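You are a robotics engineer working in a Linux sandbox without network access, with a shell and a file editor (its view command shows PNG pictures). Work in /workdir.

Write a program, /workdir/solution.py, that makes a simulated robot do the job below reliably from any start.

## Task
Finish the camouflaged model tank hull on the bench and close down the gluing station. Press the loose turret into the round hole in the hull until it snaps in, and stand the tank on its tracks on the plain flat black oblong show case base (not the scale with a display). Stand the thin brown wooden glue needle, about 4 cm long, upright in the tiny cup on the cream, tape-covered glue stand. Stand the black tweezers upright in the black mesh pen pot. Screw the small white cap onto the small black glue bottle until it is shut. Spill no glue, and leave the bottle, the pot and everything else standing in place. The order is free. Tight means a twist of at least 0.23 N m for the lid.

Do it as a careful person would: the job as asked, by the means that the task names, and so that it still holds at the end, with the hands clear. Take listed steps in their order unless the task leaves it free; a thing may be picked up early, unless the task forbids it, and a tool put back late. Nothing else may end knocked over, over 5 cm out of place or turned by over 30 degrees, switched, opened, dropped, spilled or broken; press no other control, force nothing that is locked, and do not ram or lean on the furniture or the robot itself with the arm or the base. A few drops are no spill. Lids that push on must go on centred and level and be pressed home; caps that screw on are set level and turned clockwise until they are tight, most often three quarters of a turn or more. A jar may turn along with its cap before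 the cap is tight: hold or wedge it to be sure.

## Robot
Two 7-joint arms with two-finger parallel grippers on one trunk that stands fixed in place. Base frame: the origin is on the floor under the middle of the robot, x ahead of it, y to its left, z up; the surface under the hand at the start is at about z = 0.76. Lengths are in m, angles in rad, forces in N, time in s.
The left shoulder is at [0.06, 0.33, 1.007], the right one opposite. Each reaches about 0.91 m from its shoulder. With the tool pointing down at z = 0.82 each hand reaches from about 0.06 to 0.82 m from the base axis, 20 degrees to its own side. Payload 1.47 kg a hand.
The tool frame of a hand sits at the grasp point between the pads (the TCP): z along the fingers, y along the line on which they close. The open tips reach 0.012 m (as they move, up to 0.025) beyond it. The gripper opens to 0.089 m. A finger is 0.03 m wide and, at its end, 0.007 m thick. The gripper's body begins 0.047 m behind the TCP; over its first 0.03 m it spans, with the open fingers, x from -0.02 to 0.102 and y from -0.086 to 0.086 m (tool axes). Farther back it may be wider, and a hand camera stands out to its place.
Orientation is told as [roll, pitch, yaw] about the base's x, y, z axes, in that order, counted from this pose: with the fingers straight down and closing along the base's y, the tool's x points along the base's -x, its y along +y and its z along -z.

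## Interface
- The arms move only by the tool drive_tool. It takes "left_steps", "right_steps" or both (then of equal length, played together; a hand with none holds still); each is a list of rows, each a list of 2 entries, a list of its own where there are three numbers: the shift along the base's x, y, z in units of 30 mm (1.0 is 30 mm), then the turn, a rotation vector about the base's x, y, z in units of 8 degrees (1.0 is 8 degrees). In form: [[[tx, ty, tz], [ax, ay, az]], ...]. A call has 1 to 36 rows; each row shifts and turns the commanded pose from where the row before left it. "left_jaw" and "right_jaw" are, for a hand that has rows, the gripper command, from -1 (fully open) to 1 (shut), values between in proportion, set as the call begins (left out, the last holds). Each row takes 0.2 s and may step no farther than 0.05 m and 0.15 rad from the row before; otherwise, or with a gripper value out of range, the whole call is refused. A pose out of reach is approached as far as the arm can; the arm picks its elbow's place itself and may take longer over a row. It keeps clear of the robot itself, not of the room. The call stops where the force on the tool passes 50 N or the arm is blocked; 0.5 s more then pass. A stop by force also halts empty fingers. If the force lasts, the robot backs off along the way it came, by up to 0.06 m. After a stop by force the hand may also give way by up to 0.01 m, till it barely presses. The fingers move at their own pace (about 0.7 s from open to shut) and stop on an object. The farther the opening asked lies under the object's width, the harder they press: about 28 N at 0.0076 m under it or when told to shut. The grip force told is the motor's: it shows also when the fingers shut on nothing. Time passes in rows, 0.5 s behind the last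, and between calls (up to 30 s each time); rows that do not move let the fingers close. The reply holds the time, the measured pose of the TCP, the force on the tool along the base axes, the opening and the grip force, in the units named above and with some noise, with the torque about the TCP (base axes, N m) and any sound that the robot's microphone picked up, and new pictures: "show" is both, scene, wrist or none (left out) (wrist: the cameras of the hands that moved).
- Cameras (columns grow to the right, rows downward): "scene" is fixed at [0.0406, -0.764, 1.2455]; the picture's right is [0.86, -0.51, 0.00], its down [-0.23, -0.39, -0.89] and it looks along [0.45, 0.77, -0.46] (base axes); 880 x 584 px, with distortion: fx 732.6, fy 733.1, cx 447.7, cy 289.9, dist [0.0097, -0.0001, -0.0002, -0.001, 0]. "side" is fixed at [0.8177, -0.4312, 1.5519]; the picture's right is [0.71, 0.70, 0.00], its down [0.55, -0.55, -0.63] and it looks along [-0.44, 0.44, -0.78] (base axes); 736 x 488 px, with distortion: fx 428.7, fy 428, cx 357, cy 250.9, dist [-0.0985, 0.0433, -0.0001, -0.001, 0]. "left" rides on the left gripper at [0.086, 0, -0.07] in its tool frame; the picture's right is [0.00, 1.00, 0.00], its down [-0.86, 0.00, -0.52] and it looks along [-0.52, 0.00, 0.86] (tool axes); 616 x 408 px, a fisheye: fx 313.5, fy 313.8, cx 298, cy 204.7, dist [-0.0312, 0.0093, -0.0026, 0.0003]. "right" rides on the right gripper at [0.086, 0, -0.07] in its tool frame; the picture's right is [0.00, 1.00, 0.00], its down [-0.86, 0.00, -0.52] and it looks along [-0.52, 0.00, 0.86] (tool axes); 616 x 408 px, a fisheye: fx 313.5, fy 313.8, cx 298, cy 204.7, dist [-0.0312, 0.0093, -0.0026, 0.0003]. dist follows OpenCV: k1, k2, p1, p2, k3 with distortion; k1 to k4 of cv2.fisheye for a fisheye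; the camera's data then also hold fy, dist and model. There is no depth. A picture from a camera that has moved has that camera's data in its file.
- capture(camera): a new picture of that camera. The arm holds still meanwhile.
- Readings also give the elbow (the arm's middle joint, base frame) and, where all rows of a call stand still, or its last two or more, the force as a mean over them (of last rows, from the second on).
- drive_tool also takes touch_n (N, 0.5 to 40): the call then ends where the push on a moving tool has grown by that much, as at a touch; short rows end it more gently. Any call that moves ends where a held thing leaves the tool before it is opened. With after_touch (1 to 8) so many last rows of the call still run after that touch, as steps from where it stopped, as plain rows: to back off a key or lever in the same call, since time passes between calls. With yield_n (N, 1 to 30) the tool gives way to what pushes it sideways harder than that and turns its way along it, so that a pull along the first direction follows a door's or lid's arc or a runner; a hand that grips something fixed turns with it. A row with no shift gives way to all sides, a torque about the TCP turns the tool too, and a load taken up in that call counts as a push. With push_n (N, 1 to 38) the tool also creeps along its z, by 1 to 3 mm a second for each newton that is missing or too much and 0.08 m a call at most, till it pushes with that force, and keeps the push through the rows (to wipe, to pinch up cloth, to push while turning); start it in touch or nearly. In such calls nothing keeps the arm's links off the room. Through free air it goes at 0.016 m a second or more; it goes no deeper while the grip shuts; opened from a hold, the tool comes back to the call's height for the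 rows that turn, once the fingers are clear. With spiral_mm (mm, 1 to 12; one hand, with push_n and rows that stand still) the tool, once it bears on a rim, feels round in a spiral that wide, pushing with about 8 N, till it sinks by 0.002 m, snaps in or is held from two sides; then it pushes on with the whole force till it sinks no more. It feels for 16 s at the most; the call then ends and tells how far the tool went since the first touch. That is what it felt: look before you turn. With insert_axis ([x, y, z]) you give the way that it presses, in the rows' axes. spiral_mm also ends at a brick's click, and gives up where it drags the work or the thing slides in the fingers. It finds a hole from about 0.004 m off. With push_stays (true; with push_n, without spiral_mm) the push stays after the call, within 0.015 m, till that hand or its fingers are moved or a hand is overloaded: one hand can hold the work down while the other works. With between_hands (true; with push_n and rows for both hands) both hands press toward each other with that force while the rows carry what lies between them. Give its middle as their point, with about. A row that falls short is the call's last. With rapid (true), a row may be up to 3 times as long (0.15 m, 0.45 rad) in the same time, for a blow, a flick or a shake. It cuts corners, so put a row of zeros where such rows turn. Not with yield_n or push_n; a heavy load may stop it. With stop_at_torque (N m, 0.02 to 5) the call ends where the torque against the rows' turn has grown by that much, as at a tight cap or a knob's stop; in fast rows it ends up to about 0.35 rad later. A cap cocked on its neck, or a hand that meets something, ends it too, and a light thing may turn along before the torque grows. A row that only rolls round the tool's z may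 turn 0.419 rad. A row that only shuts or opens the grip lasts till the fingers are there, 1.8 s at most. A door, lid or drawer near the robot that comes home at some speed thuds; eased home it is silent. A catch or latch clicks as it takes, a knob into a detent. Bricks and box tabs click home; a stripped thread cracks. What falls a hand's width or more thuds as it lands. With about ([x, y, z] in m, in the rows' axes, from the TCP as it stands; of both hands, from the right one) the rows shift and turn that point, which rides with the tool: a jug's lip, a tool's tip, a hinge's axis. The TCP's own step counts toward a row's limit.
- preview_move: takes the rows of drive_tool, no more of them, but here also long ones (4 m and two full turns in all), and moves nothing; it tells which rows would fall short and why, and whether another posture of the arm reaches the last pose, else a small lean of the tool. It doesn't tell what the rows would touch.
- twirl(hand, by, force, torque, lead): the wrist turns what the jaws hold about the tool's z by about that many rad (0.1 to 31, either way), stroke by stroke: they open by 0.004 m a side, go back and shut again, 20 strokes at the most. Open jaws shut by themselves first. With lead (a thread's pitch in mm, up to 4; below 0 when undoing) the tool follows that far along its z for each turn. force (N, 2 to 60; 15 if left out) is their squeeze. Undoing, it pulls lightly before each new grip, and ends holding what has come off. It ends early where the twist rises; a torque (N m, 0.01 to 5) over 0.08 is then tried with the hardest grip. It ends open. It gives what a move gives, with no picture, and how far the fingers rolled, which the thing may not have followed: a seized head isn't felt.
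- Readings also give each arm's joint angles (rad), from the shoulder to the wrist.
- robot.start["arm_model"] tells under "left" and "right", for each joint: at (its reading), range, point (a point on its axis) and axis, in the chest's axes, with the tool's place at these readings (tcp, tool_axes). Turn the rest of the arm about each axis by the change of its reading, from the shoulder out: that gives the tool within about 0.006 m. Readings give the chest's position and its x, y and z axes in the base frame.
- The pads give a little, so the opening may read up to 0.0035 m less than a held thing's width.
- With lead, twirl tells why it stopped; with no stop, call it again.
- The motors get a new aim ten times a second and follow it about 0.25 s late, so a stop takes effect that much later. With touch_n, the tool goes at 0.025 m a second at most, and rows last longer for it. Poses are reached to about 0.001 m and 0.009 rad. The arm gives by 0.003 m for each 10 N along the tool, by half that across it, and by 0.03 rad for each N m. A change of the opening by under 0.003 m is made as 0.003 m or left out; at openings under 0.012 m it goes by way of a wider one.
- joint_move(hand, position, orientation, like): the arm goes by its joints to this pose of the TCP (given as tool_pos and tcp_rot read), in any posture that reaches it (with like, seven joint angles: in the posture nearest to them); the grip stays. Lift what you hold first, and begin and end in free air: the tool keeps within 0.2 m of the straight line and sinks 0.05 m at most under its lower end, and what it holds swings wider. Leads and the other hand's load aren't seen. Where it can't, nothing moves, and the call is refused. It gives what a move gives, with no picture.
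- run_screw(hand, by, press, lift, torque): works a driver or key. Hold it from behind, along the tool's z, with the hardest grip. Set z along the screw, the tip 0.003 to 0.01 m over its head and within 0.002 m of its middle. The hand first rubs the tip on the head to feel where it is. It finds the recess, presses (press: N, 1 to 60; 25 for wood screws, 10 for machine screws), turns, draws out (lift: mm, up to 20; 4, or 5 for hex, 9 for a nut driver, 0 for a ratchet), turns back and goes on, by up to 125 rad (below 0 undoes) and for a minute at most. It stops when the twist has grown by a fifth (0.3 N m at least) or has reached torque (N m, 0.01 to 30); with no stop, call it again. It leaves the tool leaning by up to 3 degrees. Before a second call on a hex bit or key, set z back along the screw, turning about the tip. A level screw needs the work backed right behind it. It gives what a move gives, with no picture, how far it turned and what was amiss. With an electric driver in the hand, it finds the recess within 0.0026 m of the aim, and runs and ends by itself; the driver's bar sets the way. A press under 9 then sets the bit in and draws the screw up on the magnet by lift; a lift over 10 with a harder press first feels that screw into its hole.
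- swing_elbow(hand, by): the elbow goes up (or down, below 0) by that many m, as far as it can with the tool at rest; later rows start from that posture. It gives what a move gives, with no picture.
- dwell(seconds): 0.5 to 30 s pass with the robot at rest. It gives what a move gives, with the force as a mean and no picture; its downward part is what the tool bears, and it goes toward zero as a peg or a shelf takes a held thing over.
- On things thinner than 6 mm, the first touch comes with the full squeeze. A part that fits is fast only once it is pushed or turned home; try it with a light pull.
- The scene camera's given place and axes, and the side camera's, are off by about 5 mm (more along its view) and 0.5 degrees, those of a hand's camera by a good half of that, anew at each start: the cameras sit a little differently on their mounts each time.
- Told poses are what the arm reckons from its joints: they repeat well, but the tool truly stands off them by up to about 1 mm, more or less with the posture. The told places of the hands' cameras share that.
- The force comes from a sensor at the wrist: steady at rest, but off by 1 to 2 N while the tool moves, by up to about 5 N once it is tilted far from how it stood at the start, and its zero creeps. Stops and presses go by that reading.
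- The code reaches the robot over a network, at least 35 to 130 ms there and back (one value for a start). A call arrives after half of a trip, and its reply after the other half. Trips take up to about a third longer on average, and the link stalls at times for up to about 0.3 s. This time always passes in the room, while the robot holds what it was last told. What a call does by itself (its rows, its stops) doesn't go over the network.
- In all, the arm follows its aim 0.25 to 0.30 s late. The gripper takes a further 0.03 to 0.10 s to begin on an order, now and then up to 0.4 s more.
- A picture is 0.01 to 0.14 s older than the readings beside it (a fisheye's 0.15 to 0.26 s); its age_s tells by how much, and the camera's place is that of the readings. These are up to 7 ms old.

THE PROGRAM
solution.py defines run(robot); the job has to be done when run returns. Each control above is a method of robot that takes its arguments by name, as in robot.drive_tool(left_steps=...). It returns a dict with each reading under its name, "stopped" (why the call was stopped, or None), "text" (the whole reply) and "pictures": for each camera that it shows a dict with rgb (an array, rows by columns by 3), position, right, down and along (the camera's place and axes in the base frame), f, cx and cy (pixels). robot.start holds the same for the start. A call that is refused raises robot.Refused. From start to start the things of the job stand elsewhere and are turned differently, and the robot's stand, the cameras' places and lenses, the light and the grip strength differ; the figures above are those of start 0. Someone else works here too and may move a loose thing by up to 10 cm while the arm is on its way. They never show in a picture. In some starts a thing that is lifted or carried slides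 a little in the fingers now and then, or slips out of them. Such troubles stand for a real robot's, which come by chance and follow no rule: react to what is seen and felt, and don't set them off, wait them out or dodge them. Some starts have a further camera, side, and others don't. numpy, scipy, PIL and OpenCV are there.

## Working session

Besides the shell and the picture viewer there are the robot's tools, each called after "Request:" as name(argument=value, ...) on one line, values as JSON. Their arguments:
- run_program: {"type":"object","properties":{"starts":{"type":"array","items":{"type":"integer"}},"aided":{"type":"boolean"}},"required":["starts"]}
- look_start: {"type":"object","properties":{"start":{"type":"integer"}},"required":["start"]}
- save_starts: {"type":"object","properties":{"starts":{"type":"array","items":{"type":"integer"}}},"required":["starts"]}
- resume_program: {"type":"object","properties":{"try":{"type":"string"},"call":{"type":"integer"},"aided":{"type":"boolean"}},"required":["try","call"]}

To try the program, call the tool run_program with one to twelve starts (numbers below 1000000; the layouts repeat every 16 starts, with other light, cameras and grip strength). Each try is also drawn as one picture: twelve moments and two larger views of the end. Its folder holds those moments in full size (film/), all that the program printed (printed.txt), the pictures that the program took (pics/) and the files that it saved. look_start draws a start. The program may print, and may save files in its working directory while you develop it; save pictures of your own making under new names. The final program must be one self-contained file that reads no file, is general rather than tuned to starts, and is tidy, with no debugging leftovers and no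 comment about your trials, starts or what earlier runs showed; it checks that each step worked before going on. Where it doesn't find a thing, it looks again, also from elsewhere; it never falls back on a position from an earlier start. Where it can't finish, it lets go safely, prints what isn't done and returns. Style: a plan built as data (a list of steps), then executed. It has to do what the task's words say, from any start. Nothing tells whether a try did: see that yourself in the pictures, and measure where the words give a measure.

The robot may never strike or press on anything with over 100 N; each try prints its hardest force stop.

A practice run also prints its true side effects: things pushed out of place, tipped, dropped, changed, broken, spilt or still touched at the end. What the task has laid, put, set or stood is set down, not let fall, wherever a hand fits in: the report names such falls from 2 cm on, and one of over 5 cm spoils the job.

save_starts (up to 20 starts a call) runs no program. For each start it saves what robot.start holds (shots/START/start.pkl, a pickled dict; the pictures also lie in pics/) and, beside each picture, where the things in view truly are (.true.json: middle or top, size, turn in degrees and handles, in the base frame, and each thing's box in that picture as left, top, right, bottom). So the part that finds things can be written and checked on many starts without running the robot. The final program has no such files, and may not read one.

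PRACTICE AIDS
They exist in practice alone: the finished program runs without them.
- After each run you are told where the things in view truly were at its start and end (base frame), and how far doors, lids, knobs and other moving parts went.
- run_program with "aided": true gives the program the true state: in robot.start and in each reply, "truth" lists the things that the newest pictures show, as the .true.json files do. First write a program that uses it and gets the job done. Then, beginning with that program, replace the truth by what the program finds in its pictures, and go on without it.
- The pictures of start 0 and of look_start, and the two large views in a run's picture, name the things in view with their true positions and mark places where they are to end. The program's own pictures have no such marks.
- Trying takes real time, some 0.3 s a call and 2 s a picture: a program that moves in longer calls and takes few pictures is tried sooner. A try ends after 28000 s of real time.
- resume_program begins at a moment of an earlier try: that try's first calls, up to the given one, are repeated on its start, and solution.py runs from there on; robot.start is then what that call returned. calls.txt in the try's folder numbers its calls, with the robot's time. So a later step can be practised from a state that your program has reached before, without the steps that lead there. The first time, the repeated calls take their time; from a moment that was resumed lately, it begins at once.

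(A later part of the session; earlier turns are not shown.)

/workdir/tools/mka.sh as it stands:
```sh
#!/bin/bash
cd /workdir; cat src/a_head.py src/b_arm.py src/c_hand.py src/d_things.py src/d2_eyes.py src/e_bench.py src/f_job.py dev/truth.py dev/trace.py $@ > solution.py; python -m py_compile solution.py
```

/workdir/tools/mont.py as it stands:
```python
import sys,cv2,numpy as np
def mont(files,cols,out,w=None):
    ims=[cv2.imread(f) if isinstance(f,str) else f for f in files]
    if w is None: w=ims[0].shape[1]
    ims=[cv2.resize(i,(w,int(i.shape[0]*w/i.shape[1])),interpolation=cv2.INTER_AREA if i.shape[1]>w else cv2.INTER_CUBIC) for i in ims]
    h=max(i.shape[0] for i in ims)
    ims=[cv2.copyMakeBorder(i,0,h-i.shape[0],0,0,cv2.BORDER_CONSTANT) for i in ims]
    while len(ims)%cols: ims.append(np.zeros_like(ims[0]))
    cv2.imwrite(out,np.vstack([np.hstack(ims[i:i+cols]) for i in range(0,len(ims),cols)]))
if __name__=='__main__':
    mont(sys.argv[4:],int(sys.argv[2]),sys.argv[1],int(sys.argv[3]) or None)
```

View /workdir/runs/041_start27/film.png

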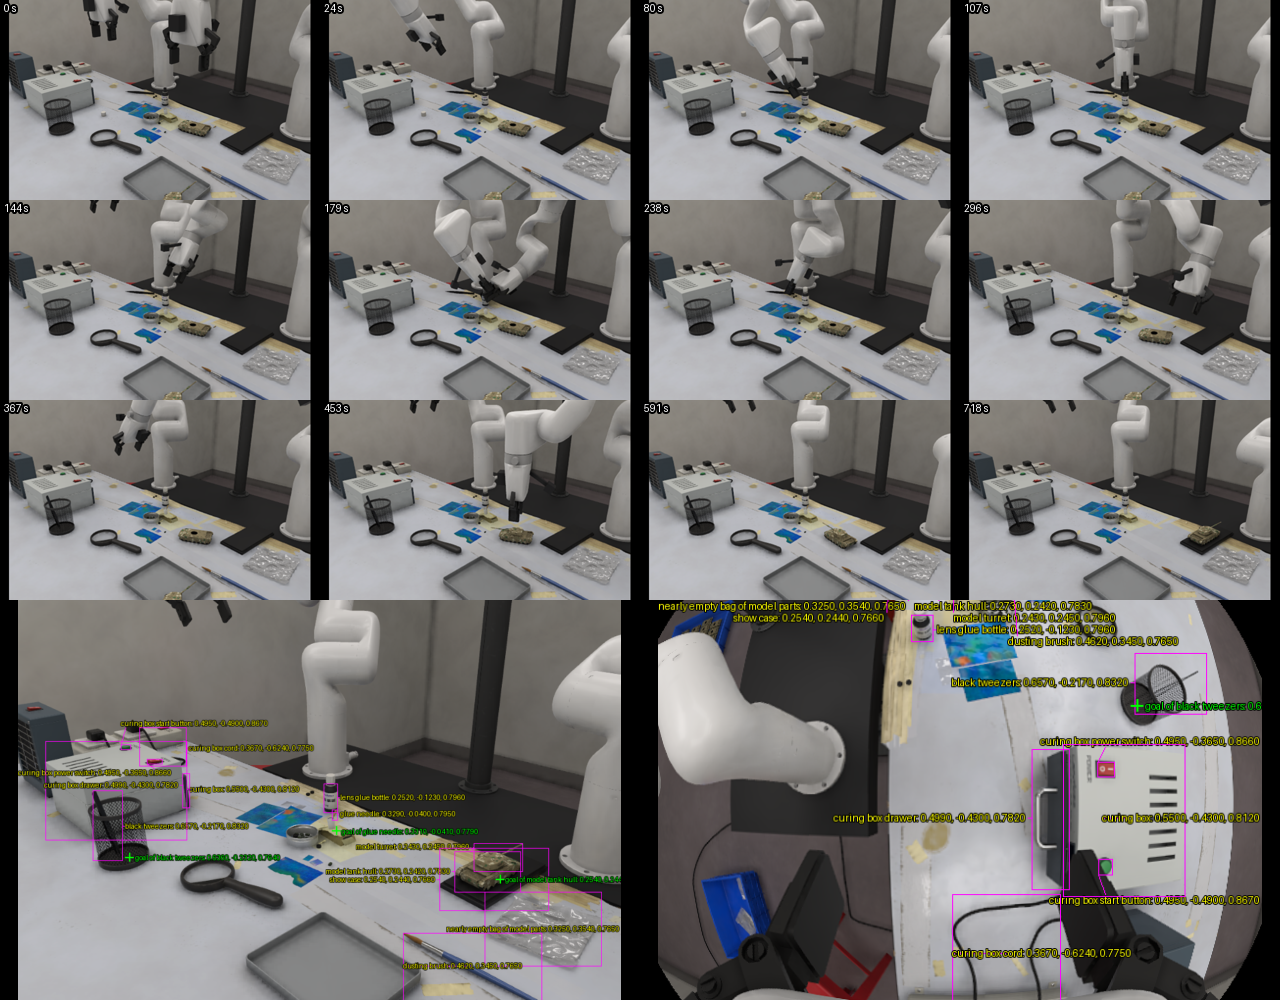

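```bash
cd /workdir; ls runs/041_start27 runs/041_start27/film; ls runs/041_start27/pics | wc -l; head -c 1500 runs/041_start27/calls.txt; cat tools/pv.py | head -80
```

```text
runs/041_start27:
calls.txt
film
film.png
pics
printed.txt
solution.py

runs/041_start27/film:
00_0s.png
01_24s.png
02_80s.png
03_107s.png
04_144s.png
05_179s.png
06_238s.png
07_296s.png
08_367s.png
09_453s.png
10_591s.png
11_718s.png
146
1 0.2 s preview_move
2 2.8 s drive_tool
3 3.0 s preview_move
4 5.6 s drive_tool
5 5.6 s capture
6 5.8 s preview_move
7 8.6 s drive_tool
8 8.7 s capture
9 8.8 s preview_move
10 11.4 s drive_tool
11 11.5 s capture
12 11.7 s preview_move
13 14.1 s drive_tool
14 14.1 s capture
15 14.3 s preview_move
16 16.9 s drive_tool
17 17.0 s capture
18 18.3 s preview_move
19 21.5 s drive_tool
20 21.7 s preview_move
21 23.9 s drive_tool
22 24.0 s capture
23 24.1 s preview_move
24 28.2 s drive_tool
25 28.2 s capture
26 28.4 s preview_move
27 31.2 s drive_tool
28 31.2 s capture
29 31.4 s preview_move
30 33.9 s drive_tool
31 33.9 s capture
32 34.1 s preview_move
33 38.1 s drive_tool
34 38.2 s capture
35 39.7 s preview_move
36 42.9 s drive_tool
37 67.0 s preview_move
38 70.2 s drive_tool
39 70.3 s capture
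40 70.6 s preview_move
41 73.8 s drive_tool
42 76.4 s preview_move
43 80.1 s drive_tool
44 80.2 s capture
45 81.8 s preview_move
46 84.6 s drive_tool
47 84.8 s capture
48 86.0 s drive_tool
49 87.8 s drive_tool
50 90.2 s drive_tool
51 91.3 s drive_tool
52 91.5 s preview_move
53 94.9 s drive_tool
54 96.2 s drive_tool
55 98.2 s drive_tool
56 99.5 s drive_tool
57 101.2 s drive_tool
58 106.6 s drive_tool
59 108.0 s drive_tool
60 108.8 s drive_tool
61 110.3 s drive_tool
62 111.3 s drive_tool
63 112.1 s drive_tool
64 113.3 s drive_tool
65 113.7 s preview_move
66 116.1 s drive_tool
67 116.2 s capture
68 116.4 s preview_move
69 120.0 s drive_tool
70 136.6 s drive_tool
71 139.5 s joint_move
72 142.7 s joi"""offline perception data"""
import sys,glob,pickle,types,os,numpy as np,cv2,math
sys.path.insert(0,'/workdir/tools'); sys.path.insert(0,'/workdir/dev')
from mont import mont
np.set_printoptions(suppress=True,linewidth=170)
def eyes():
    m=types.ModuleType('sol'); sys.modules['sol']=m
    src=''.join(open('/workdir/src/'+f).read() for f in ('a_head.py','b_arm.py','d_things.py','d2_eyes.py'))
    src+=open('/workdir/dev/truth.py').read()
    exec(compile(src,'sol','exec'),m.__dict__); return m
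m=eyes()
def load(f): return pickle.load(open(f,'rb'))
def runs(pat='runs/03[015]_start*'): return sorted(glob.glob(pat))
_c={}
def truth(p): return {t['name']+('' if 'centre' in t else '^'):t for t in p['state'].get('truth') or []}
class Run:
        s.path=path; s.files=sorted(glob.glob(path+'/[0-9]*_v.pkl')); s.pics=[load(f) for f in s.files]; s.n=8 if int(os.path.basename(path)[:3])<37 else 10
        s.mounts={}
        for side in('left','right'):
            s.mounts[side]=m.Mount([p for p in s.pics[:s.n] if p['side']==side])
        s.T0={}
        for p in s.pics[:s.n]: s.T0.update(truth(p))
    def view(s,i): return m.View(s.pics[i],s.mounts[s.pics[i]['side']])
    def true(s,i,name): return m.true_thing(truth(s.pics[i]),name)
    def closeups(s,name):
        """indices of pictures aimed at the thing"""
        out=[]
        for i,p in enumerate(s.pics):
            t=s.true(i,name)
            if i>=s.n and t and np.hypot(*(np.array(p['position'])-t.place)[:2])<0.012 and p['position'][2]-t.place[2]<0.29:
                T=truth(p); hull,tur=T.get('model tank hull'),T.get('model turret')
                built=hull and tur and np.hypot(*np.subtract(hull['centre'],tur['centre'])[:2])<0.04
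                if name in('hull','turret') and built or name=='tank' and not built: continue
                if name=='cap' and t.place[2]>0.8: continue
                if name in('cup','pot') and s.true(i,'filled '+name): continue
                if name=='case' and hull and hull['centre'][2]>0.778: continue
                out.append(i)
        return out
def ortho(run,i,thing,z,xr,yr,res):
    p=run.pics[i]; mt=run.mounts[p['side']]
    told=np.transpose([p['right'],p['down'],p['along']]); pl,ax=m.corrected(np.array(p['position']),m.Rotation.from_matrix(told).as_matrix(),mt.error)
    y,x=np.meshgrid(np.arange(yr[1],yr[0],-res),np.arange(xr[0],xr[1],res),indexing='ij')
    P=thing.spread(np.stack([x,y,0*x+z],-1)); uv=m.fisheye(p,(P-pl)@ax).astype(np.float32)
    return cv2.remap(p['rgb'],uv,None,cv2.INTER_CUBIC),P
def ticks(im,xr,yr,res,st):
    im=np.ascontiguousarray(im)
    for x in np.arange(np.ceil(xr[0]/st-1e-6)*st,xr[1],st):
        u=min(int(round((x-xr[0])/res)),im.shape[1]-1); im[::8,u]=(0,0,255); cv2.putText(im,f'{x*1000:.0f}',(u,10),0,0.33,(0,255,255))
    for y in np.arange(np.ceil(yr[0]/st-1e-6)*st,yr[1],st):
        v=min(int(round((yr[1]-y)/res)),im.shape[0]-1); im[v,::8]=(0,0,255); cv2.putText(im,f'{y*1000:.0f}',(0,v),0,0.33,(0,255,255))
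    return im
def gam(rgb,g=0.7): return np.ascontiguousarray((255*(np.clip(rgb,0,255)/255.)**g).astype(np.uint8)[...,::-1])
```

```bash
cd /workdir; cp solution.py /workdir/dev/baseline1.txt; tools/mka.sh
```

```text
(no output)
```

Request:
run_program(starts=[29,22,23,25], aided=true)

```text
start 29: the program ran to its end; ended at 612 s after 412 calls; force stops 0; side effects: none; picture: runs/042_start29/film.png
truly, at the start (base frame, m): model tank hull middle [0.394, 0.142, 0.771], turned 180.0 degrees; case top [0.306, 0.272, 0.772], turned -76.0 degrees; glue needle middle [0.273, 0.175, 0.762], turned -90.0 degrees; glue cup top [0.331, 0.009, 0.779], turned -90.0 degrees; black tweezers middle [0.319, -0.256, 0.764], turned -10.0 degrees; pen pot top [0.635, -0.199, 0.764], turned 160.0 degrees; lens glue bottle middle [0.513, -0.223, 0.796], turned -59.0 degrees; curing box power switch middle [0.495, -0.315, 0.866], turned to 8.0 degrees (shut 8.0, open -8.0); show case middle [0.306, 0.272, 0.766], turned -76.0 degrees; foil snippet middle [0.416, 0.058, 0.76], its own corners [[0.408, 0.067, 0.76], [0.406, 0.051, 0.76], [0.424, 0.049, 0.76], [0.426, 0.065, 0.76]], 100% lying open; lid middle [0.48, -0.17, 0.768], turned -90.0 degrees; foil offcut middle [0.458, 0.051, 0.76], its own corners [[0.43, 0.091, 0.76], [0.439, 0.007, 0.76], [0.483, 0.011, 0.76], [0.485, 0.097, 0.76]], 100% lying open; curing box start button middle [0.495, -0.44, 0.867], slid to -0.0 (shut 0.0, open 0.004); foil snippet middle [0.415, 0.038, 0.76], its own corners [[0.405, 0.042, 0.76], [0.407, 0.03, 0.76], [0.425, 0.034, 0.76], [0.423, 0.046, 0.76]], 100% lying open; used foil sheet middle [0.36, -0.162, 0.76], its own corners [[0.309, -0.143, 0.76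], [0.323, -0.201, 0.76], [0.41, -0.181, 0.76], [0.397, -0.122, 0.76]], 100% lying open; curing box middle [0.55, -0.38, 0.812], turned -90.0 degrees
truly, at the end (base frame, m): model tank hull middle [0.31, 0.274, 0.783], turned -75.0 degrees; case top [0.307, 0.272, 0.772], turned -76.0 degrees; glue needle middle [0.329, 0.008, 0.795], turned 76.0 degrees; glue cup top [0.331, 0.009, 0.779], turned -90.0 degrees; black tweezers middle [0.651, -0.22, 0.833], turned 121.0 degrees; pen pot top [0.635, -0.199, 0.764], turned 160.0 degrees; lens glue bottle middle [0.514, -0.222, 0.796], turned -63.0 degrees; curing box start button middle [0.495, -0.44, 0.867], slid to -0.0 (shut 0.0, open 0.004); curing box power switch middle [0.495, -0.315, 0.866], turned to 8.0 degrees (shut 8.0, open -8.0); nearly empty bag of model parts middle [0.325, 0.404, 0.765]; model turret middle [0.28, 0.269, 0.796], turned -81.0 degrees; curing box cord middle [0.367, -0.574, 0.775]; curing box middle [0.55, -0.38, 0.812], turned -90.0 degrees; show case middle [0.307, 0.272, 0.766], turned -76.0 degrees; dusting brush middle [0.462, 0.395, 0.765], turned -86.0 degrees; curing box drawer middle [0.499, -0.38, 0.782], slid to 0.0 (shut 0.0, open 0.15)
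truly, parts that move: curing box power switch turns from 8 (shut) to -8 (open) degrees: 8 at the start, 8 to 8 on the way, 8 at the end; curing box start button slides from 0 (shut) to 4 (open) mm: -0 at the start, -0 to -0 on the way, -0 at the end; zero button slides from 0 (shut) to 4 (open) mm: -0 at the start, -0 to -0 on the way, -0 at the end; count button slides from 0 (shut) to 5 (open) mm: -0 at the start, -0 to -0 on the way, -0 at the end; curing box drawer slides from 0 (shut) to 150 (open) mm: 0 at the start, 0 to 0 on the way, 0 at the end; fume fan switch turns from 8 (shut) to -8 (open) degrees: 8 at the start, 8 to 8 on the way, 8 at the end; black tweezers leaf turns from 0 (shut) to 2 (open) degrees: -0 at the start, -0 to 1.9 on the way, -0 at the end; fan rotor turns from 0 (shut) to 360 (open) degrees: 0 at the start, 0 to 0 on the way, 0 at the end
setback, stand the tweezers in the pen pot: the right arm was at the end of its reach
setback, stand the tank on the show case base: the tank slipped out of the fingers
setback, stand the tank on the show case base: no tank on its base is to be seen

start 22: the program ran to its end; ended at 542 s after 348 calls; force stops 0; side effects: none; picture: runs/042_start22/film.png
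truly, at the start (base frame, m): model tank hull middle [0.51, 0.209, 0.771], turned 6.0 degrees; case top [0.38, 0.256, 0.772], turned -93.0 degrees; glue needle middle [0.323, 0.175, 0.762], turned -90.0 degrees; glue cup top [0.381, 0.009, 0.779], turned -90.0 degrees; black tweezers middle [0.277, -0.072, 0.764], turned 82.0 degrees; pen pot top [0.687, -0.173, 0.764], turned 41.0 degrees; lens glue bottle middle [0.41, -0.243, 0.796], turned -116.0 degrees; show case middle [0.38, 0.256, 0.766], turned -93.0 degrees; clear backing film middle [0.338, -0.146, 0.76], its own corners [[0.321, -0.124, 0.76], [0.334, -0.173, 0.76], [0.355, -0.167, 0.76], [0.342, -0.119, 0.76]], 100% lying open; holographic foil sheet middle [0.395, -0.091, 0.76], its own corners [[0.332, -0.065, 0.76], [0.349, -0.142, 0.765], [0.458, -0.118, 0.76], [0.441, -0.04, 0.76]], 100% lying open; used foil sheet middle [0.41, -0.162, 0.76], its own corners [[0.359, -0.143, 0.76], [0.373, -0.201, 0.76], [0.46, -0.181, 0.76], [0.447, -0.122, 0.76]], 100% lying open; model road wheel middle [0.28, -0.166, 0.762], turned 22.0 degrees; black tweezers leaf middle [0.272, -0.08, 0.764], turned to -0.0 degrees (shut 0.0, open 2.0); model road wheel middle [0.434, -0.03, 0.766], turned 83.0 degrees; curing box power switch middle [0.545, -0.315, 0.866], turned to 8.0 degrees (shut 8.0, open -8.0); model road wheel middle [0.266, -0.168, 0.762], turned 50.0 degrees
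truly, at the end (base frame, m): model tank hull middle [0.382, 0.257, 0.783], turned -92.0 degrees; case top [0.38, 0.256, 0.772], turned -93.0 degrees; glue needle middle [0.379, 0.01, 0.795], turned -95.0 degrees; glue cup top [0.381, 0.009, 0.779], turned -90.0 degrees; black tweezers middle [0.704, -0.191, 0.829], turned 131.0 degrees; pen pot top [0.687, -0.173, 0.764], turned 41.0 degrees; lens glue bottle middle [0.413, -0.242, 0.796], turned -125.0 degrees; curing box start button middle [0.545, -0.44, 0.867], slid to -0.0 (shut 0.0, open 0.004); nearly empty bag of model parts middle [0.375, 0.404, 0.765]; lid middle [0.413, -0.242, 0.829], turned 95.0 degrees; curing box power switch middle [0.545, -0.315, 0.866], turned to 8.0 degrees (shut 8.0, open -8.0); model turret middle [0.352, 0.26, 0.796], turned -95.0 degrees; curing box cord middle [0.417, -0.574, 0.775]; show case middle [0.38, 0.256, 0.766], turned -93.0 degrees; dusting brush middle [0.512, 0.395, 0.765], turned -86.0 degrees; curing box middle [0.6, -0.38, 0.812], turned -90.0 degrees
truly, parts that move: black tweezers leaf turns from 0 (shut) to 2 (open) degrees: -0 at the start, -0 to 0.9 on the way, -0 at the end; curing box power switch turns from 8 (shut) to -8 (open) degrees: 8 at the start, 8 to 8 on the way, 8 at the end; curing box start button slides from 0 (shut) to 4 (open) mm: -0 at the start, -0 to -0 on the way, -0 at the end; zero button slides from 0 (shut) to 4 (open) mm: -0 at the start, -0 to -0 on the way, -0 at the end; count button slides from 0 (shut) to 5 (open) mm: -0 at the start, -0 to -0 on the way, -0 at the end; curing box drawer slides from 0 (shut) to 150 (open) mm: 0 at the start, 0 to 0 on the way, 0 at the end; fume fan switch turns from 8 (shut) to -8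 (open) degrees: 8 at the start, 8 to 8 on the way, 8 at the end; fan rotor turns from 0 (shut) to 360 (open) degrees: 0 at the start, 0 to 0 on the way, 0 at the end
setback, stand the tweezers in the pen pot: the tweezers slipped out of the fingers
setback, stand the needle in the glue cup: the needle slipped out of the fingers
setback, stand the needle in the glue cup: no filled cup is to be seen

start 23: the program ran to its end; ended at 676 s after 449 calls; force stops 1, the hardest at 50 N; side effects: none; picture: runs/042_start23/film.png
truly, at the start (base frame, m): model tank hull middle [0.371, 0.128, 0.771], turned 101.0 degrees; case top [0.282, 0.242, 0.772], turned 84.0 degrees; glue needle middle [0.273, 0.125, 0.762], turned -90.0 degrees; glue cup top [0.331, -0.041, 0.779], turned -90.0 degrees; black tweezers middle [0.227, -0.122, 0.764], turned 82.0 degrees; pen pot top [0.626, -0.185, 0.764], turned -172.0 degrees; lens glue bottle middle [0.454, -0.16, 0.796], turned 66.0 degrees; curing box power switch middle [0.495, -0.365, 0.866], turned to 8.0 degrees (shut 8.0, open -8.0); lid middle [0.48, -0.22, 0.768], turned -90.0 degrees; used foil sheet middle [0.36, -0.212, 0.76], its own corners [[0.309, -0.193, 0.76], [0.323, -0.251, 0.76], [0.41, -0.231, 0.76], [0.397, -0.172, 0.76]], 100% lying open; holographic foil sheet middle [0.345, -0.141, 0.76], its own corners [[0.282, -0.115, 0.76], [0.299, -0.192, 0.765], [0.408, -0.168, 0.76], [0.391, -0.09, 0.76]], 100% lying open; model road wheel middle [0.384, -0.08, 0.766], turned 83.0 degrees; model hatch middle [0.37, -0.079, 0.765], turned 3.0 degrees; model hatch middle [0.375, -0.071, 0.765], turned -7.0 degrees; small parts tin middle [0.38, -0.066, 0.769], turned -90.0 degrees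; model road wheel middle [0.396, -0.058, 0.766], turned 87.0 degrees
truly, at the end (base frame, m): model tank hull middle [0.281, 0.24, 0.783], turned 84.0 degrees; case top [0.282, 0.243, 0.772], turned 84.0 degrees; glue needle middle [0.329, -0.042, 0.795], turned 157.0 degrees; glue cup top [0.331, -0.041, 0.779], turned -90.0 degrees; black tweezers middle [0.629, -0.212, 0.833], turned 87.0 degrees; pen pot top [0.626, -0.186, 0.764], turned -172.0 degrees; lens glue bottle middle [0.456, -0.149, 0.796], turned 25.0 degrees; curing box start button middle [0.495, -0.49, 0.867], slid to -0.0 (shut 0.0, open 0.004); curing box power switch middle [0.495, -0.365, 0.866], turned to 8.0 degrees (shut 8.0, open -8.0); nearly empty bag of model parts middle [0.325, 0.354, 0.765]; model turret middle [0.311, 0.236, 0.796], turned 82.0 degrees; curing box middle [0.55, -0.43, 0.812], turned -90.0 degrees; curing box drawer middle [0.499, -0.43, 0.782], slid to 0.0 (shut 0.0, open 0.15); curing box cord middle [0.367, -0.624, 0.775]; show case middle [0.282, 0.243, 0.766], turned 84.0 degrees; dusting brush middle [0.462, 0.345, 0.765], turned -86.0 degrees
truly, parts that move: curing box power switch turns from 8 (shut) to -8 (open) degrees: 8 at the start, 8 to 8 on the way, 8 at the end; curing box start button slides from 0 (shut) to 4 (open) mm: -0 at the start, -0 to -0 on the way, -0 at the end; curing box drawer slides from 0 (shut) to 150 (open) mm: 0 at the start, 0 to 0 on the way, 0 at the end; zero button slides from 0 (shut) to 4 (open) mm: -0 at the start, -0 to -0 on the way, -0 at the end; count button slides from 0 (shut) to 5 (open) mm: -0 at the start, -0 to -0 on the way, -0 at the end; fume fan switch turns from 8 (shut) to -8 (open) degrees: 8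 at the start, 8 to 8 on the way, 8 at the end; fan rotor turns from 0 (shut) to 360 (open) degrees: 0 at the start, 0 to 0 on the way, 0 at the end; black tweezers leaf turns from 0 (shut) to 2 (open) degrees: -0 at the start, -0 to 1.2 on the way, -0 at the end
setback, screw the cap tight: the cap did not get tight

start 25: the program ran to its end; ended at 909 s after 618 calls; force stops 0; side effects: none; picture: runs/042_start25/film.png
truly, at the start (base frame, m): model tank hull middle [0.413, 0.074, 0.771], turned -10.0 degrees; case top [0.38, 0.22, 0.772], turned -90.0 degrees; glue needle middle [0.323, 0.125, 0.762], turned -90.0 degrees; glue cup top [0.381, -0.041, 0.779], turned -90.0 degrees; black tweezers middle [0.321, -0.26, 0.764], turned -177.0 degrees; pen pot top [0.696, -0.252, 0.764], turned -102.0 degrees; lens glue bottle middle [0.555, -0.163, 0.796], turned 74.0 degrees; curing box power switch middle [0.545, -0.365, 0.866], turned to 8.0 degrees (shut 8.0, open -8.0); model stowage box middle [0.455, 0.03, 0.761], turned 20.0 degrees; used foil sheet middle [0.41, -0.212, 0.76], its own corners [[0.359, -0.193, 0.76], [0.373, -0.251, 0.76], [0.46, -0.231, 0.76], [0.447, -0.172, 0.76]], 100% lying open; taped glue stand middle [0.377, -0.039, 0.779], turned -97.0 degrees; show case middle [0.38, 0.22, 0.766], turned -90.0 degrees; foil snippet middle [0.466, 0.008, 0.76], its own corners [[0.458, 0.017, 0.76], [0.456, 0.001, 0.76], [0.474, -0.001, 0.76], [0.476, 0.015, 0.76]], 100% lying open; model road wheel middle [0.426, -0.028, 0.762], turned -69.0 degrees; rolled tape scrap middle [0.412, -0.034, 0.762], turned 7.0 degrees; clear backing film middle [0.338, -0.196, 0.76], its own corners [[0.321, -0.174, 0.76], [0.334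, -0.223, 0.76], [0.355, -0.217, 0.76], [0.342, -0.169, 0.76]], 100% lying open
truly, at the end (base frame, m): model tank hull middle [0.378, 0.221, 0.783], turned 89.0 degrees; case top [0.38, 0.22, 0.772], turned -90.0 degrees; glue needle middle [0.463, 0.128, 0.762], turned -91.0 degrees; glue cup top [0.381, -0.041, 0.779], turned -90.0 degrees; black tweezers middle [0.721, -0.25, 0.832], turned -178.0 degrees; pen pot top [0.696, -0.252, 0.764], turned -102.0 degrees; lens glue bottle middle [0.556, -0.16, 0.796], turned 70.0 degrees; curing box start button middle [0.545, -0.49, 0.867], slid to -0.0 (shut 0.0, open 0.004); curing box power switch middle [0.545, -0.365, 0.866], turned to 8.0 degrees (shut 8.0, open -8.0); nearly empty bag of model parts middle [0.375, 0.354, 0.765]; model turret middle [0.408, 0.219, 0.796], turned 88.0 degrees; curing box cord middle [0.417, -0.624, 0.775]; curing box middle [0.6, -0.43, 0.812], turned -90.0 degrees; curing box drawer middle [0.549, -0.43, 0.782], slid to 0.0 (shut 0.0, open 0.15); model road wheel middle [0.266, -0.218, 0.762], turned 50.0 degrees; model road wheel middle [0.28, -0.216, 0.762], turned 22.0 degrees
truly, parts that move: curing box power switch turns from 8 (shut) to -8 (open) degrees: 8 at the start, 8 to 8 on the way, 8 at the end; curing box start button slides from 0 (shut) to 4 (open) mm: -0 at the start, -0 to -0 on the way, -0 at the end; zero button slides from 0 (shut) to 4 (open) mm: -0 at the start, -0 to -0 on the way, -0 at the end; count button slides from 0 (shut) to 5 (open) mm: -0 at the start, -0 to -0 on the way, -0 at the end; black tweezers leaf turns from 0 (shut) to 2 (open) degrees: -0 at the start, -0 to -0 on the way, -0 at the end; curing box drawer slides from 0 (shut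) to 150 (open) mm: 0 at the start, 0 to 0 on the way, 0 at the end; fume fan switch turns from 8 (shut) to -8 (open) degrees: 8 at the start, 8 to 8 on the way, 8 at the end; fan rotor turns from 0 (shut) to 360 (open) degrees: 0 at the start, 0 to 0 on the way, 0 at the end
setback, stand the tweezers in the pen pot: the tweezers slipped out of the fingers
setback, stand the tweezers in the pen pot: no filled pot is to be seen
setback, stand the needle in the glue cup: the needle slipped out of the fingers
setback, stand the needle in the glue cup: no filled cup is to be seen
setback, stand the needle in the glue cup: no arm can get there
setback, set the turret into the hull: the turret slipped out of the fingers
setback, set the turret into the hull: no tank is to be seen
setback, stand the needle in the glue cup: the needle slipped out of the fingers
setback, stand the needle in the glue cup: no filled cup is to be seen
setback, stand the needle in the glue cup: no arm can get there
setback, stand the needle in the glue cup: no arm can get there
setback, stand the needle in the glue cup: no arm can get there
not done: stand the needle in the glue cup
```

```bash
cd /workdir; grep -v "^   found" runs/042_start25/trace.txt | cut -c1-190 | sed -n '14,120p'
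```

```text
   reach ('cap',) right [ 0.5313 -0.2567  0.8561] [90. 31.] ->  cost 0.4 cpu 0.3 t 62
   located [10] cap 1.00 [ 0.5306 -0.2192] 0 err [0.6 0.8] 0.0
   reach () right [ 0.3  -0.44  1.12] [90. 31.] ->  cost 0.0 cpu 0.1 t 66
   reach ('bottle',) right [ 0.5523 -0.1976  0.8261] [90. 31.] ->  cost 0.0 cpu 0.1 t 71
   located [11] bottle 1.00 [ 0.5553 -0.163 ] 0 err [ 0.3 -0. ] 0.0
   reach ('cap',) right [ 0.5306 -0.2572  0.8561] [90. 31.] -> [ 0.5306 -0.2192  0.7892] [90.  0.] cost 0.4 cpu 0.6 t 73
   located [12] cap 1.00 [ 0.5308 -0.2193] 0 err [0.8 0.7] 0.0
   touch False [ 0.5313 -0.2196  0.7888] [90.  0.] aim z 0.7892 F [0.1 0.1 0.2] gap 0.0328
   shut right 0.0172 [ 0.5314 -0.2196  0.7888] [90.  0.] F [0.2 0.1 0.3]
   reach ('bottle',) right [ 0.5556 -0.1632  0.8818] [150.   0.] -> [ 0.5556 -0.1632  0.8518] [-45.   0.] cost 0.0 cpu 0.2 t 84
   touch True [ 0.559  -0.1597  0.8617] [150.   0.] aim z 0.8438 F [0.1 0.3 0.7] gap 0.0172
   touch True [ 0.555  -0.1629  0.8615] [150.   0.] aim z 0.8438 F [-0.1  0.1  0.2] gap 0.0172
   touch True [ 0.5571 -0.1627  0.8618] [150.   0.] aim z 0.8438 F [-0.1  0.4  0.8] gap 0.0172
   touch True [ 0.5568 -0.1641  0.862 ] [150.   0.] aim z 0.8438 F [0.2 0.1 1.1] gap 0.0172
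   touch True [ 0.5558 -0.1643  0.862 ] [150.   0.] aim z 0.8438 F [-0.1  0.3  0.9] gap 0.0172
   touch True [ 0.5554 -0.1629  0.8617] [150.  -0.] aim z 0.8438 F [0.  0.2 0.9] gap 0.0172
   touch True [ 0.5541 -0.1648  0.8617] [150.  -0.] aim z 0.8438 F [-0.1  0.5  1. ] gap 0.0172
   touch True [ 0.5559 -0.1611  0.8621] [150.  -0.] aim z 0.8438 F [-0.1  0.   0.9] gap 0.0172
   touch True [ 0.5536 -0.1634  0.8618] [150.  -0.] aim z 0.8438 F [0.2 0.2 0.4] gap 0.0172
   touch True [ 0.5542 -0.1613  0.8524] [150.  -0.] aim z 0.8438 F [0.3 0.  0.9] gap 0.0172
   lift 17.76
   press [ 0.5564 -0.1607  0.85  ] [-45.   0.] F [ 0.6 -0.2  8.8]
   reach () right [ 0.5183 -0.1598  0.8851] [ 0. 31.] ->  cost 0.0 cpu 0.2 t 124
      [13 t=124] lid: [0.53, -0.22, 0.768] -90.0 -> [0.556, -0.161, 0.829] 135.0 tilt 0
   located [13] capped bottle 1.00 [ 0.5576 -0.1598] 0 err [1.6 1.2] 0.0
done: set the cap on the bottle
   reach () right [ 0.3  -0.44  1.12] [225.  31.] ->  cost 0.0 cpu 0.1 t 132
   reach ('capped bottle',) left [ 0.5563 -0.1218  0.8761] [270.  31.] -> [ 0.5563 -0.1472  0.8021] [270.  65.] cost 0.0 cpu 8.3 t 149
   located [14] capped bottle 1.00 [ 0.5562 -0.1613] 0 err [ 0.2 -0.3] 0.0
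   touch False [ 0.556  -0.1493  0.8018] [-90.  65.] aim z 0.8021 F [-0.2  0.2 -0.1] gap 0.04
   shut left 0.0264 [ 0.5561 -0.1492  0.8017] [-90.  65.] F [-0.4  0.2  0.1]
   reach ('capped bottle',) right [ 0.572  -0.2046  0.876 ] [110.  52.] -> [ 0.5539 -0.1676  0.8452] [70. 52.] cost 0.0 cpu 2.8 t 169
   shut right 0.0172 [ 0.5583 -0.1673  0.8447] [110.  52.] F [1.6 0.2 0.9]
   twist 0.070
   twist 0.067
   shut right 0.0176 [ 0.5586 -0.1675  0.845 ] [110.  52.] F [ 1.6 -0.4  0.7]
   twist 0.039
   twist 0.322
   reach () right [ 0.3  -0.44  1.12] [90. 31.] ->  cost 0.0 cpu 0.1 t 192
   reach () left [ 0.5562 -0.1232  0.8851] [270.  31.] ->  cost 0.0 cpu 0.2 t 200
      [15 t=200] lens glue bottle: [0.555, -0.163, 0.796] 74.0 -> [0.556, -0.16, 0.796] 70.0 tilt 0
      [15 t=200] lid: [0.556, -0.161, 0.829] 135.0 -> [0.556, -0.16, 0.829] 68.0 tilt 0
   located [15] capped bottle 1.00 [ 0.5564 -0.1617] 0 err [ 0.4 -1.7] 0.0
done: screw the cap tight
   reach () left [0.3  0.44 1.12] [225.  31.] ->  cost 0.0 cpu 0.1 t 207
   reach ('tweezers',) right [ 0.3464 -0.2849  0.8261] [135.  31.] ->  cost 0.0 cpu 0.2 t 210
   located [16] tweezers 0.92 [ 0.3186 -0.2613] -177 err [-2.4 -1.3] 0.2
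   reach () right [ 0.3  -0.44  1.12] [90. 31.] ->  cost 0.0 cpu 0.1 t 214
   reach ('pot',) right [ 0.6698 -0.2776  0.8711] [45. 31.] ->  cost 0.5 cpu 0.1 t 219
   located [17] pot 1.00 [ 0.6961 -0.2503] 0 err [0.1 1.7] 0.0
   reach ('tweezers',) right [ 0.3566 -0.2592  0.8261] [-177.   31.] -> [ 0.3784 -0.2579  0.789 ] [-177.   38.] cost 0.0 cpu 1.6 t 228
   located [18] tweezers 0.89 [ 0.3209 -0.2604] -177 err [-0.1 -0.4] 0.3
   touch True [ 0.3805 -0.2562  0.7901] [-176.   38.] aim z 0.7850 F [ 0.3 -0.4  2. ] gap 0.0196
   shut right 0.002 [ 0.3804 -0.2563  0.7901] [-176.   38.] F [0.1 0.  0.3]
setback, stand the tweezers in the pen pot: the tweezers slipped out of the fingers
   reach () right [ 0.3  -0.44  1.12] [135.  31.] ->  cost 0.0 cpu 0.1 t 242
   reach () right [ 0.6693 -0.2772  0.9531] [45. 31.] ->  cost 0.0 cpu 0.1 t 250
      [19 t=250] black tweezers: [0.321, -0.26, 0.764] -177.0 -> [0.333, -0.256, 0.765] -177.0 tilt 0
   located [19] filled pot [0.24, 0.19] None
   reach () right [ 0.3  -0.44  1.12] [135.  31.] ->  cost 0.0 cpu 0.1 t 256
   reach () right [ 0.6961 -0.2883  0.9531] [90. 31.] ->  cost 0.0 cpu 0.2 t 260
   located [20] filled pot [0.19, 0.17] None
   reach () right [ 0.3  -0.44  1.12] [135.  31.] ->  cost 0.0 cpu 0.1 t 264
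   reach () right [ 0.6581 -0.2503  0.9531] [ 0. 31.] ->  cost 0.0 cpu 0.2 t 272
   located [21] filled pot [0.21, 0.2] None
   reach () right [ 0.3  -0.44  1.12] [45. 31.] ->  cost 0.0 cpu 0.1 t 276
setback, stand the tweezers in the pen pot: no filled pot is to be seen
   reach () left [0.3369 0.3369 0.9761] [225.  31.] ->  cost 0.0 cpu 0.1 t 278
   reach () left [0.49   0.498  0.9761] [270.  31.] ->  cost 0.0 cpu 0.1 t 281
   reach () left [0.6    0.348  0.9761] [270.  31.] ->  cost 0.0 cpu 0.1 t 285
   reach () left [0.58   0.138  0.9761] [270.  31.] ->  cost 0.0 cpu 0.1 t 288
   reach () left [0.3369 0.1269 0.9761] [225.  31.] ->  cost 0.0 cpu 0.1 t 290
   reach () left [0.3  0.44 1.12] [225.  31.] ->  cost 0.0 cpu 0.1 t 294
   reach () right [ 0.31   -0.348   0.9761] [90. 31.] ->  cost 0.0 cpu 0.1 t 297
   reach () right [ 0.4631 -0.4869  0.9761] [45. 31.] ->  cost 0.0 cpu 0.1 t 300
   reach () right [ 0.5731 -0.3369  0.9761] [45. 31.] ->  cost 0.0 cpu 0.1 t 303
   reach () right [ 0.5531 -0.1269  0.9761] [45. 31.] ->  cost 0.0 cpu 0.1 t 305
   reach () right [ 0.3369 -0.1269  0.9761] [135.  31.] ->  cost 0.0 cpu 0.1 t 310
   reach () right [ 0.3  -0.44  1.12] [180.  31.] ->  cost 0.0 cpu 0.1 t 313
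   reach ('tweezers',) right [ 0.3727 -0.2556  0.8261] [180.  31.] ->  cost 0.0 cpu 0.2 t 320
   located [32] tweezers 0.89 [ 0.3328 -0.2574] -177 err [-0.2 -1.4] -0.4
   reach () right [ 0.3  -0.44  1.12] [180.  31.] ->  cost 0.0 cpu 0.1 t 324
   reach ('pot',) right [ 0.6693 -0.2772  0.8711] [45. 31.] ->  cost 0.5 cpu 0.1 t 330
   located [33] pot 1.00 [ 0.6965 -0.2506] 0 err [0.5 1.4] 0.0
   reach ('tweezers',) right [ 0.3707 -0.2557  0.8261] [-177.   31.] -> [ 0.3985 -0.2544  0.7875] [-177.   50.] cost 0.0 cpu 1.9 t 345
   located [34] tweezers 0.88 [ 0.3335 -0.258 ] -177 err [ 0.5 -2. ] -0.3
   touch True [ 0.3998 -0.2539  0.789 ] [-177.   50.] aim z 0.7835 F [ 0.5 -0.4  1.5] gap 0.0204
   shut right 0.002 [ 0.3994 -0.2547  0.7886] [-177.   50.] F [ 0.3 -0.4  0.4]
   reach ('pot',) right [ 0.7012 -0.2506  1.0161] [180. -28.] -> [ 0.7122 -0.2506  0.9021] [180. -28.] cost 0.0 cpu 0.2 t 356
   touch True [ 0.711  -0.2516  0.9029] [-180.  -28.] aim z 0.8921 F [0.3 0.1 0. ] gap 0.002
   reach () right [ 0.6696 -0.2238  0.9531] [315.  31.] ->  cost 0.0 cpu 0.2 t 375
      [35 t=375] black tweezers: [0.333, -0.256, 0.765] -177.0 -> [0.721, -0.25, 0.832] -178.0 tilt 77
   located [35] filled pot 1.00 [ 0.6974 -0.2524] -1 err [ 1.4 -0.4] -0.6
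done: stand the tweezers in the pen pot
   reach () right [ 0.3  -0.44  1.12] [270.  31.] ->  cost 0.0 cpu 0.1 t 379
   reach ('needle',) left [0.3369 0.1506 0.8261] [225.  31.] ->  cost 0.0 cpu 0.2 t 383
   located [36] needle 1.00 [0.3112 0.1241] 0 err [-0.5 -0.9] 0.3
   reach () left [0.3  0.44 1.12] [225.  31.] ->  cost 0.0 cpu 0.1 t 387
   reach ('cup',) right [ 0.3559 -0.0117  0.8451] [315.  31.] ->  cost 0.0 cpu 0.1 t 392
   located [37] cup 1.00 [ 0.3827 -0.0412] 0 err [-0.4  0.1] 0.0
   reach ('needle',) right [0.2732 0.1238 0.8261] [ 0. 31.] -> [0.2963 0.124  0.7846] [ 0. 63.] cost 0.3 cpu 0.5 t 395
   located [38] needle 0.99 [0.312  0.1249] 1 err [ 0.2 -0.1] 0.8
   touch True [0.2957 0.1244 0.7847] [ 1. 63.] aim z 0.7806 F [0.3 0.1 0.5] gap 0.0136
   shut right 0.0036 [0.2968 0.1235 0.7844] [ 1. 63.] F [-0.1 -1.6  6.3]
setback, stand the needle in the glue cup: the needle slipped out of the fingers
   reach () right [ 0.3  -0.44  1.12] [225.  31.] ->  cost 0.0 cpu 0.2 t 413
   reach () left [ 0.4096 -0.0143  0.8621] [225.  31.] ->  cost 0.0 cpu 0.3 t 418
```

```bash
cd /workdir; grep -v "reach ()" runs/042_start25/trace.txt | cut -c1-190 | sed -n '78,170p'
```

```text
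   reach ('needle',) left [0.3369 0.1506 0.8261] [225.  31.] ->  cost 0.0 cpu 0.2 t 383
   located [36] needle 1.00 [0.3112 0.1241] 0 err [-0.5 -0.9] 0.3
   reach ('cup',) right [ 0.3559 -0.0117  0.8451] [315.  31.] ->  cost 0.0 cpu 0.1 t 392
   located [37] cup 1.00 [ 0.3827 -0.0412] 0 err [-0.4  0.1] 0.0
   reach ('needle',) right [0.2732 0.1238 0.8261] [ 0. 31.] -> [0.2963 0.124  0.7846] [ 0. 63.] cost 0.3 cpu 0.5 t 395
   located [38] needle 0.99 [0.312  0.1249] 1 err [ 0.2 -0.1] 0.8
   touch True [0.2957 0.1244 0.7847] [ 1. 63.] aim z 0.7806 F [0.3 0.1 0.5] gap 0.0136
   shut right 0.0036 [0.2968 0.1235 0.7844] [ 1. 63.] F [-0.1 -1.6  6.3]
setback, stand the needle in the glue cup: the needle slipped out of the fingers
      [39 t=418] glue needle: [0.323, 0.125, 0.762] -90.0 -> [0.464, 0.122, 0.762] 89.0 tilt 90
   located [39] filled cup [0.42, 0.37, 0.36] None
   located [40] filled cup [0.57, 0.4, 0.37] None
   located [41] filled cup [0.49, 0.48, 0.38] None
setback, stand the needle in the glue cup: no filled cup is to be seen
   found needle 0.58 [0.4537 0.1226] -1 err [-21.5   0.8] 179.9
   reach ('needle',) left [0.4537 0.1606 0.8261] [270.  31.] ->  cost 0.0 cpu 0.1 t 483
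   located [52] needle 0.98 [0.4521 0.1221] -3 err [-23.1   0.3] 178.2
setback, stand the needle in the glue cup: no arm can get there
   reach ('turret',) left [0.6336 0.2913 0.8301] [315.  31.] ->  cost 0.0 cpu 0.3 t 494
   located [53] turret 0.94 [0.6609 0.265 ] -179 err [-0.1 -2.4] -0.2
   reach ('hull',) left [0.4145 0.1065 0.8261] [270.  31.] ->  cost 0.0 cpu 0.1 t 502
   located [54] hull 0.93 [0.4123 0.069 ] -99 err [-0.1 -1.5] 1.2
   reach ('turret',) left [0.6229 0.2645 0.8301] [ 1. 31.] -> [0.6609 0.265  0.7967] [1. 0.] cost 0.0 cpu 0.2 t 509
   located [55] turret 0.96 [0.6612 0.2671] -179 err [ 0.2 -0.3] -0.3
   touch False [0.6602 0.2676 0.7967] [ 1. -0.] aim z 0.7967 F [0.1 0.5 0.2] gap 0.042
   shut left 0.0356 [0.661  0.2671 0.7971] [ 1. -0.] F [0.  0.6 0.1]
setback, set the turret into the hull: the turret slipped out of the fingers
   located [56] tank [0.24, 0.23] None
   located [57] tank [0.24, 0.21] None
   located [58] tank [0.23, 0.23, 0.2] None
setback, set the turret into the hull: no tank is to be seen
      [60 t=567] model turret: [0.635, 0.267, 0.773] -89.0 -> [0.631, 0.259, 0.773] -72.0 tilt 0
   found turret 0.91 [0.6544 0.2678] -162 err [-1.3  0.7] -0.2
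   reach ('turret',) left [0.6275 0.2409 0.8301] [45. 31.] ->  cost 0.0 cpu 0.3 t 611
   located [69] turret 0.93 [0.6565 0.265 ] -162 err [ 0.8 -2. ] -0.4
   reach ('hull',) left [0.3743 0.069  0.8261] [ 0. 31.] ->  cost 0.0 cpu 0.1 t 622
   located [70] hull 0.94 [0.4133 0.0689] -99 err [ 0.9 -1.7] 1.3
   reach ('turret',) left [0.6203 0.2535 0.8301] [18. 31.] -> [0.6565 0.265  0.7967] [18.  0.] cost 0.0 cpu 0.1 t 626
   located [71] turret 0.96 [0.6553 0.2654] -162 err [-0.5 -1.7] -0.4
   touch False [0.6546 0.2638 0.7967] [18.  0.] aim z 0.7967 F [-0.1  0.3  0.1] gap 0.0424
   shut left 0.0356 [0.6549 0.2643 0.7969] [18. -0.] F [-0.1  0.6  0. ]
   reach ('hull',) left [0.4132 0.0682 0.8309] [81. -0.] -> [0.4132 0.0682 0.8199] [81. -0.] cost 2.0 cpu 0.1 t 636
   touch True [0.4195 0.0664 0.8175] [81.  0.] aim z 0.8021 F [-0.2  0.4 -0.1] gap 0.0336
   touch True [0.4129 0.0677 0.8167] [82.  0.] aim z 0.8021 F [-0.1  0.7  0.4] gap 0.0336
   touch True [0.4137 0.0687 0.8127] [82.  0.] aim z 0.8021 F [-0.5  0.9  1. ] gap 0.0336
      [72 t=650] model turret: [0.631, 0.259, 0.773] -72.0 -> [0.409, 0.044, 0.785] -10.0 tilt 0
   located [72] tank 0.74 [0.4148 0.0706] -98 err [0.3 1. ] 0.7
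done: set the turret into the hull
   reach ('tank',) left [0.419  0.1064 0.8261] [-99.  31.] -> [0.4133 0.0689 0.8092] [-99.   0.] cost 0.0 cpu 0.2 t 663
   located [73] tank 0.76 [0.4147 0.0685] -98 err [ 0.2 -1. ] 0.6
   shut left 0.0 [0.4142 0.0686 0.8443] [-99.   0.] F [ 0.   0.8 -0.1]
   touch True [0.4142 0.0687 0.8186] [-99.   0.] aim z 0.8092 F [-0.2  0.8  1. ] gap 0.0
   heard snap t 671
   lift 33.56
   press [0.4171 0.0669 0.8173] [-99.   0.] F [-0.5  1.1 12.6]
   lift -0.17
   touch False [0.4142 0.0675 0.8086] [-98.  -0.] aim z 0.8092 F [-0.4  0.7  0.2] gap 0.046
   shut left 0.0352 [0.4144 0.0674 0.8087] [-98.  -0.] F [0.1 0.7 0. ]
   lift -0.83
   touch True [0.4146 0.0669 0.8089] [-98.  -0.] aim z 0.8067 F [-0.3  0.6  0.4] gap 0.0352
      [74 t=693] model tank hull: [0.413, 0.074, 0.771] -10.0 -> [0.415, 0.071, 0.771] -9.0 tilt 0
      [74 t=693] model turret: [0.409, 0.044, 0.785] -10.0 -> [0.41, 0.041, 0.784] -10.0 tilt 0
   located [74] tank 0.68 [0.4143 0.0676] -98 err [-0.1  0.1] 1.0
done: press the turret home
   reach ('tank',) left [0.3767 0.0685 0.8261] [ 0. 31.] ->  cost 0.0 cpu 0.3 t 709
   located [75] tank 0.72 [0.4157 0.0675] -98 err [ 1.3 -0.1] 1.1
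   reach ('case',) left [0.3818 0.1855 0.8261] [90. 31.] ->  cost 0.0 cpu 0.1 t 718
   located [76] case 1.00 [0.38   0.2204] -0 err [-0.   0.4] -0.0
   reach ('tank',) left [0.4209 0.1051 0.8261] [-98.  31.] -> [0.4157 0.0675 0.8092] [-98.   0.] cost 0.0 cpu 0.1 t 729
   located [77] tank 0.73 [0.4145 0.0672] -98 err [ 0.1 -0.4] 0.9
   touch False [0.415  0.0679 0.8088] [-98.   0.] aim z 0.8092 F [-0.1  0.6  0.2] gap 0.046
   shut left 0.0348 [0.4149 0.0679 0.8098] [-98.   0.] F [0.2 0.3 0.1]
   reach ('case',) left [0.3792 0.2204 0.8428] [0. 0.] -> [0.3792 0.2204 0.8218] [0. 0.] cost 0.1 cpu 0.1 t 740
   touch True [0.3813 0.2213 0.8218] [0. 0.] aim z 0.8138 F [-0.2  0.6  0.3] gap 0.0348
      [78 t=749] model tank hull: [0.415, 0.071, 0.771] -9.0 -> [0.378, 0.221, 0.783] 89.0 tilt 0
      [78 t=749] model turret: [0.41, 0.041, 0.784] -10.0 -> [0.408, 0.219, 0.796] 88.0 tilt 0
   located [78] tank on its base 1.00 [0.38   0.2199] 0 err [-0.  -0.1] 0.1
done: stand the tank on the show case base
   reach ('needle',) left [0.4141 0.1221 0.8311] [ 0. 31.] ->  cost 0.1 cpu 0.2 t 758
   located [79] needle 1.00 [0.4531 0.1225] -2 err [-22.2   0.7] 178.9
   reach ('cup',) right [ 0.4096 -0.0681  0.8451] [135.  31.] ->  cost 0.0 cpu 0.1 t 770
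   located [80] cup 0.99 [ 0.3827 -0.0398] 0 err [-0.4  1.5] 0.0
   reach ('needle',) right [0.4151 0.1239 0.8361] [-2. 31.] -> [0.4446 0.1228 0.7877] [-2. 49.] cost 8.1 cpu 0.9 t 780
   located [81] needle 1.00 [0.4534 0.1237] -1 err [-21.9   1.9] 180.0
   touch True [0.4452 0.1248 0.7878] [-1. 49.] aim z 0.7837 F [0.5 0.3 0.1] gap 0.0136
   shut right 0.0036 [0.4456 0.1257 0.7873] [-1. 49.] F [0.3 0.4 5. ]
setback, stand the needle in the glue cup: the needle slipped out of the fingers
      [82 t=806] glue needle: [0.464, 0.122, 0.762] 89.0 -> [0.463, 0.128, 0.762] -91.0 tilt 90
   located [82] filled cup [0.44, 0.44, 0.37] None
   located [83] filled cup [0.46, 0.41, 0.38] None
   located [84] filled cup [0.45, 0.43, 0.42] None
setback, stand the needle in the glue cup: no filled cup is to be seen
   found needle 0.75 [0.4543 0.1276] 3 err [ 2.6 -0.6] 4.0
```

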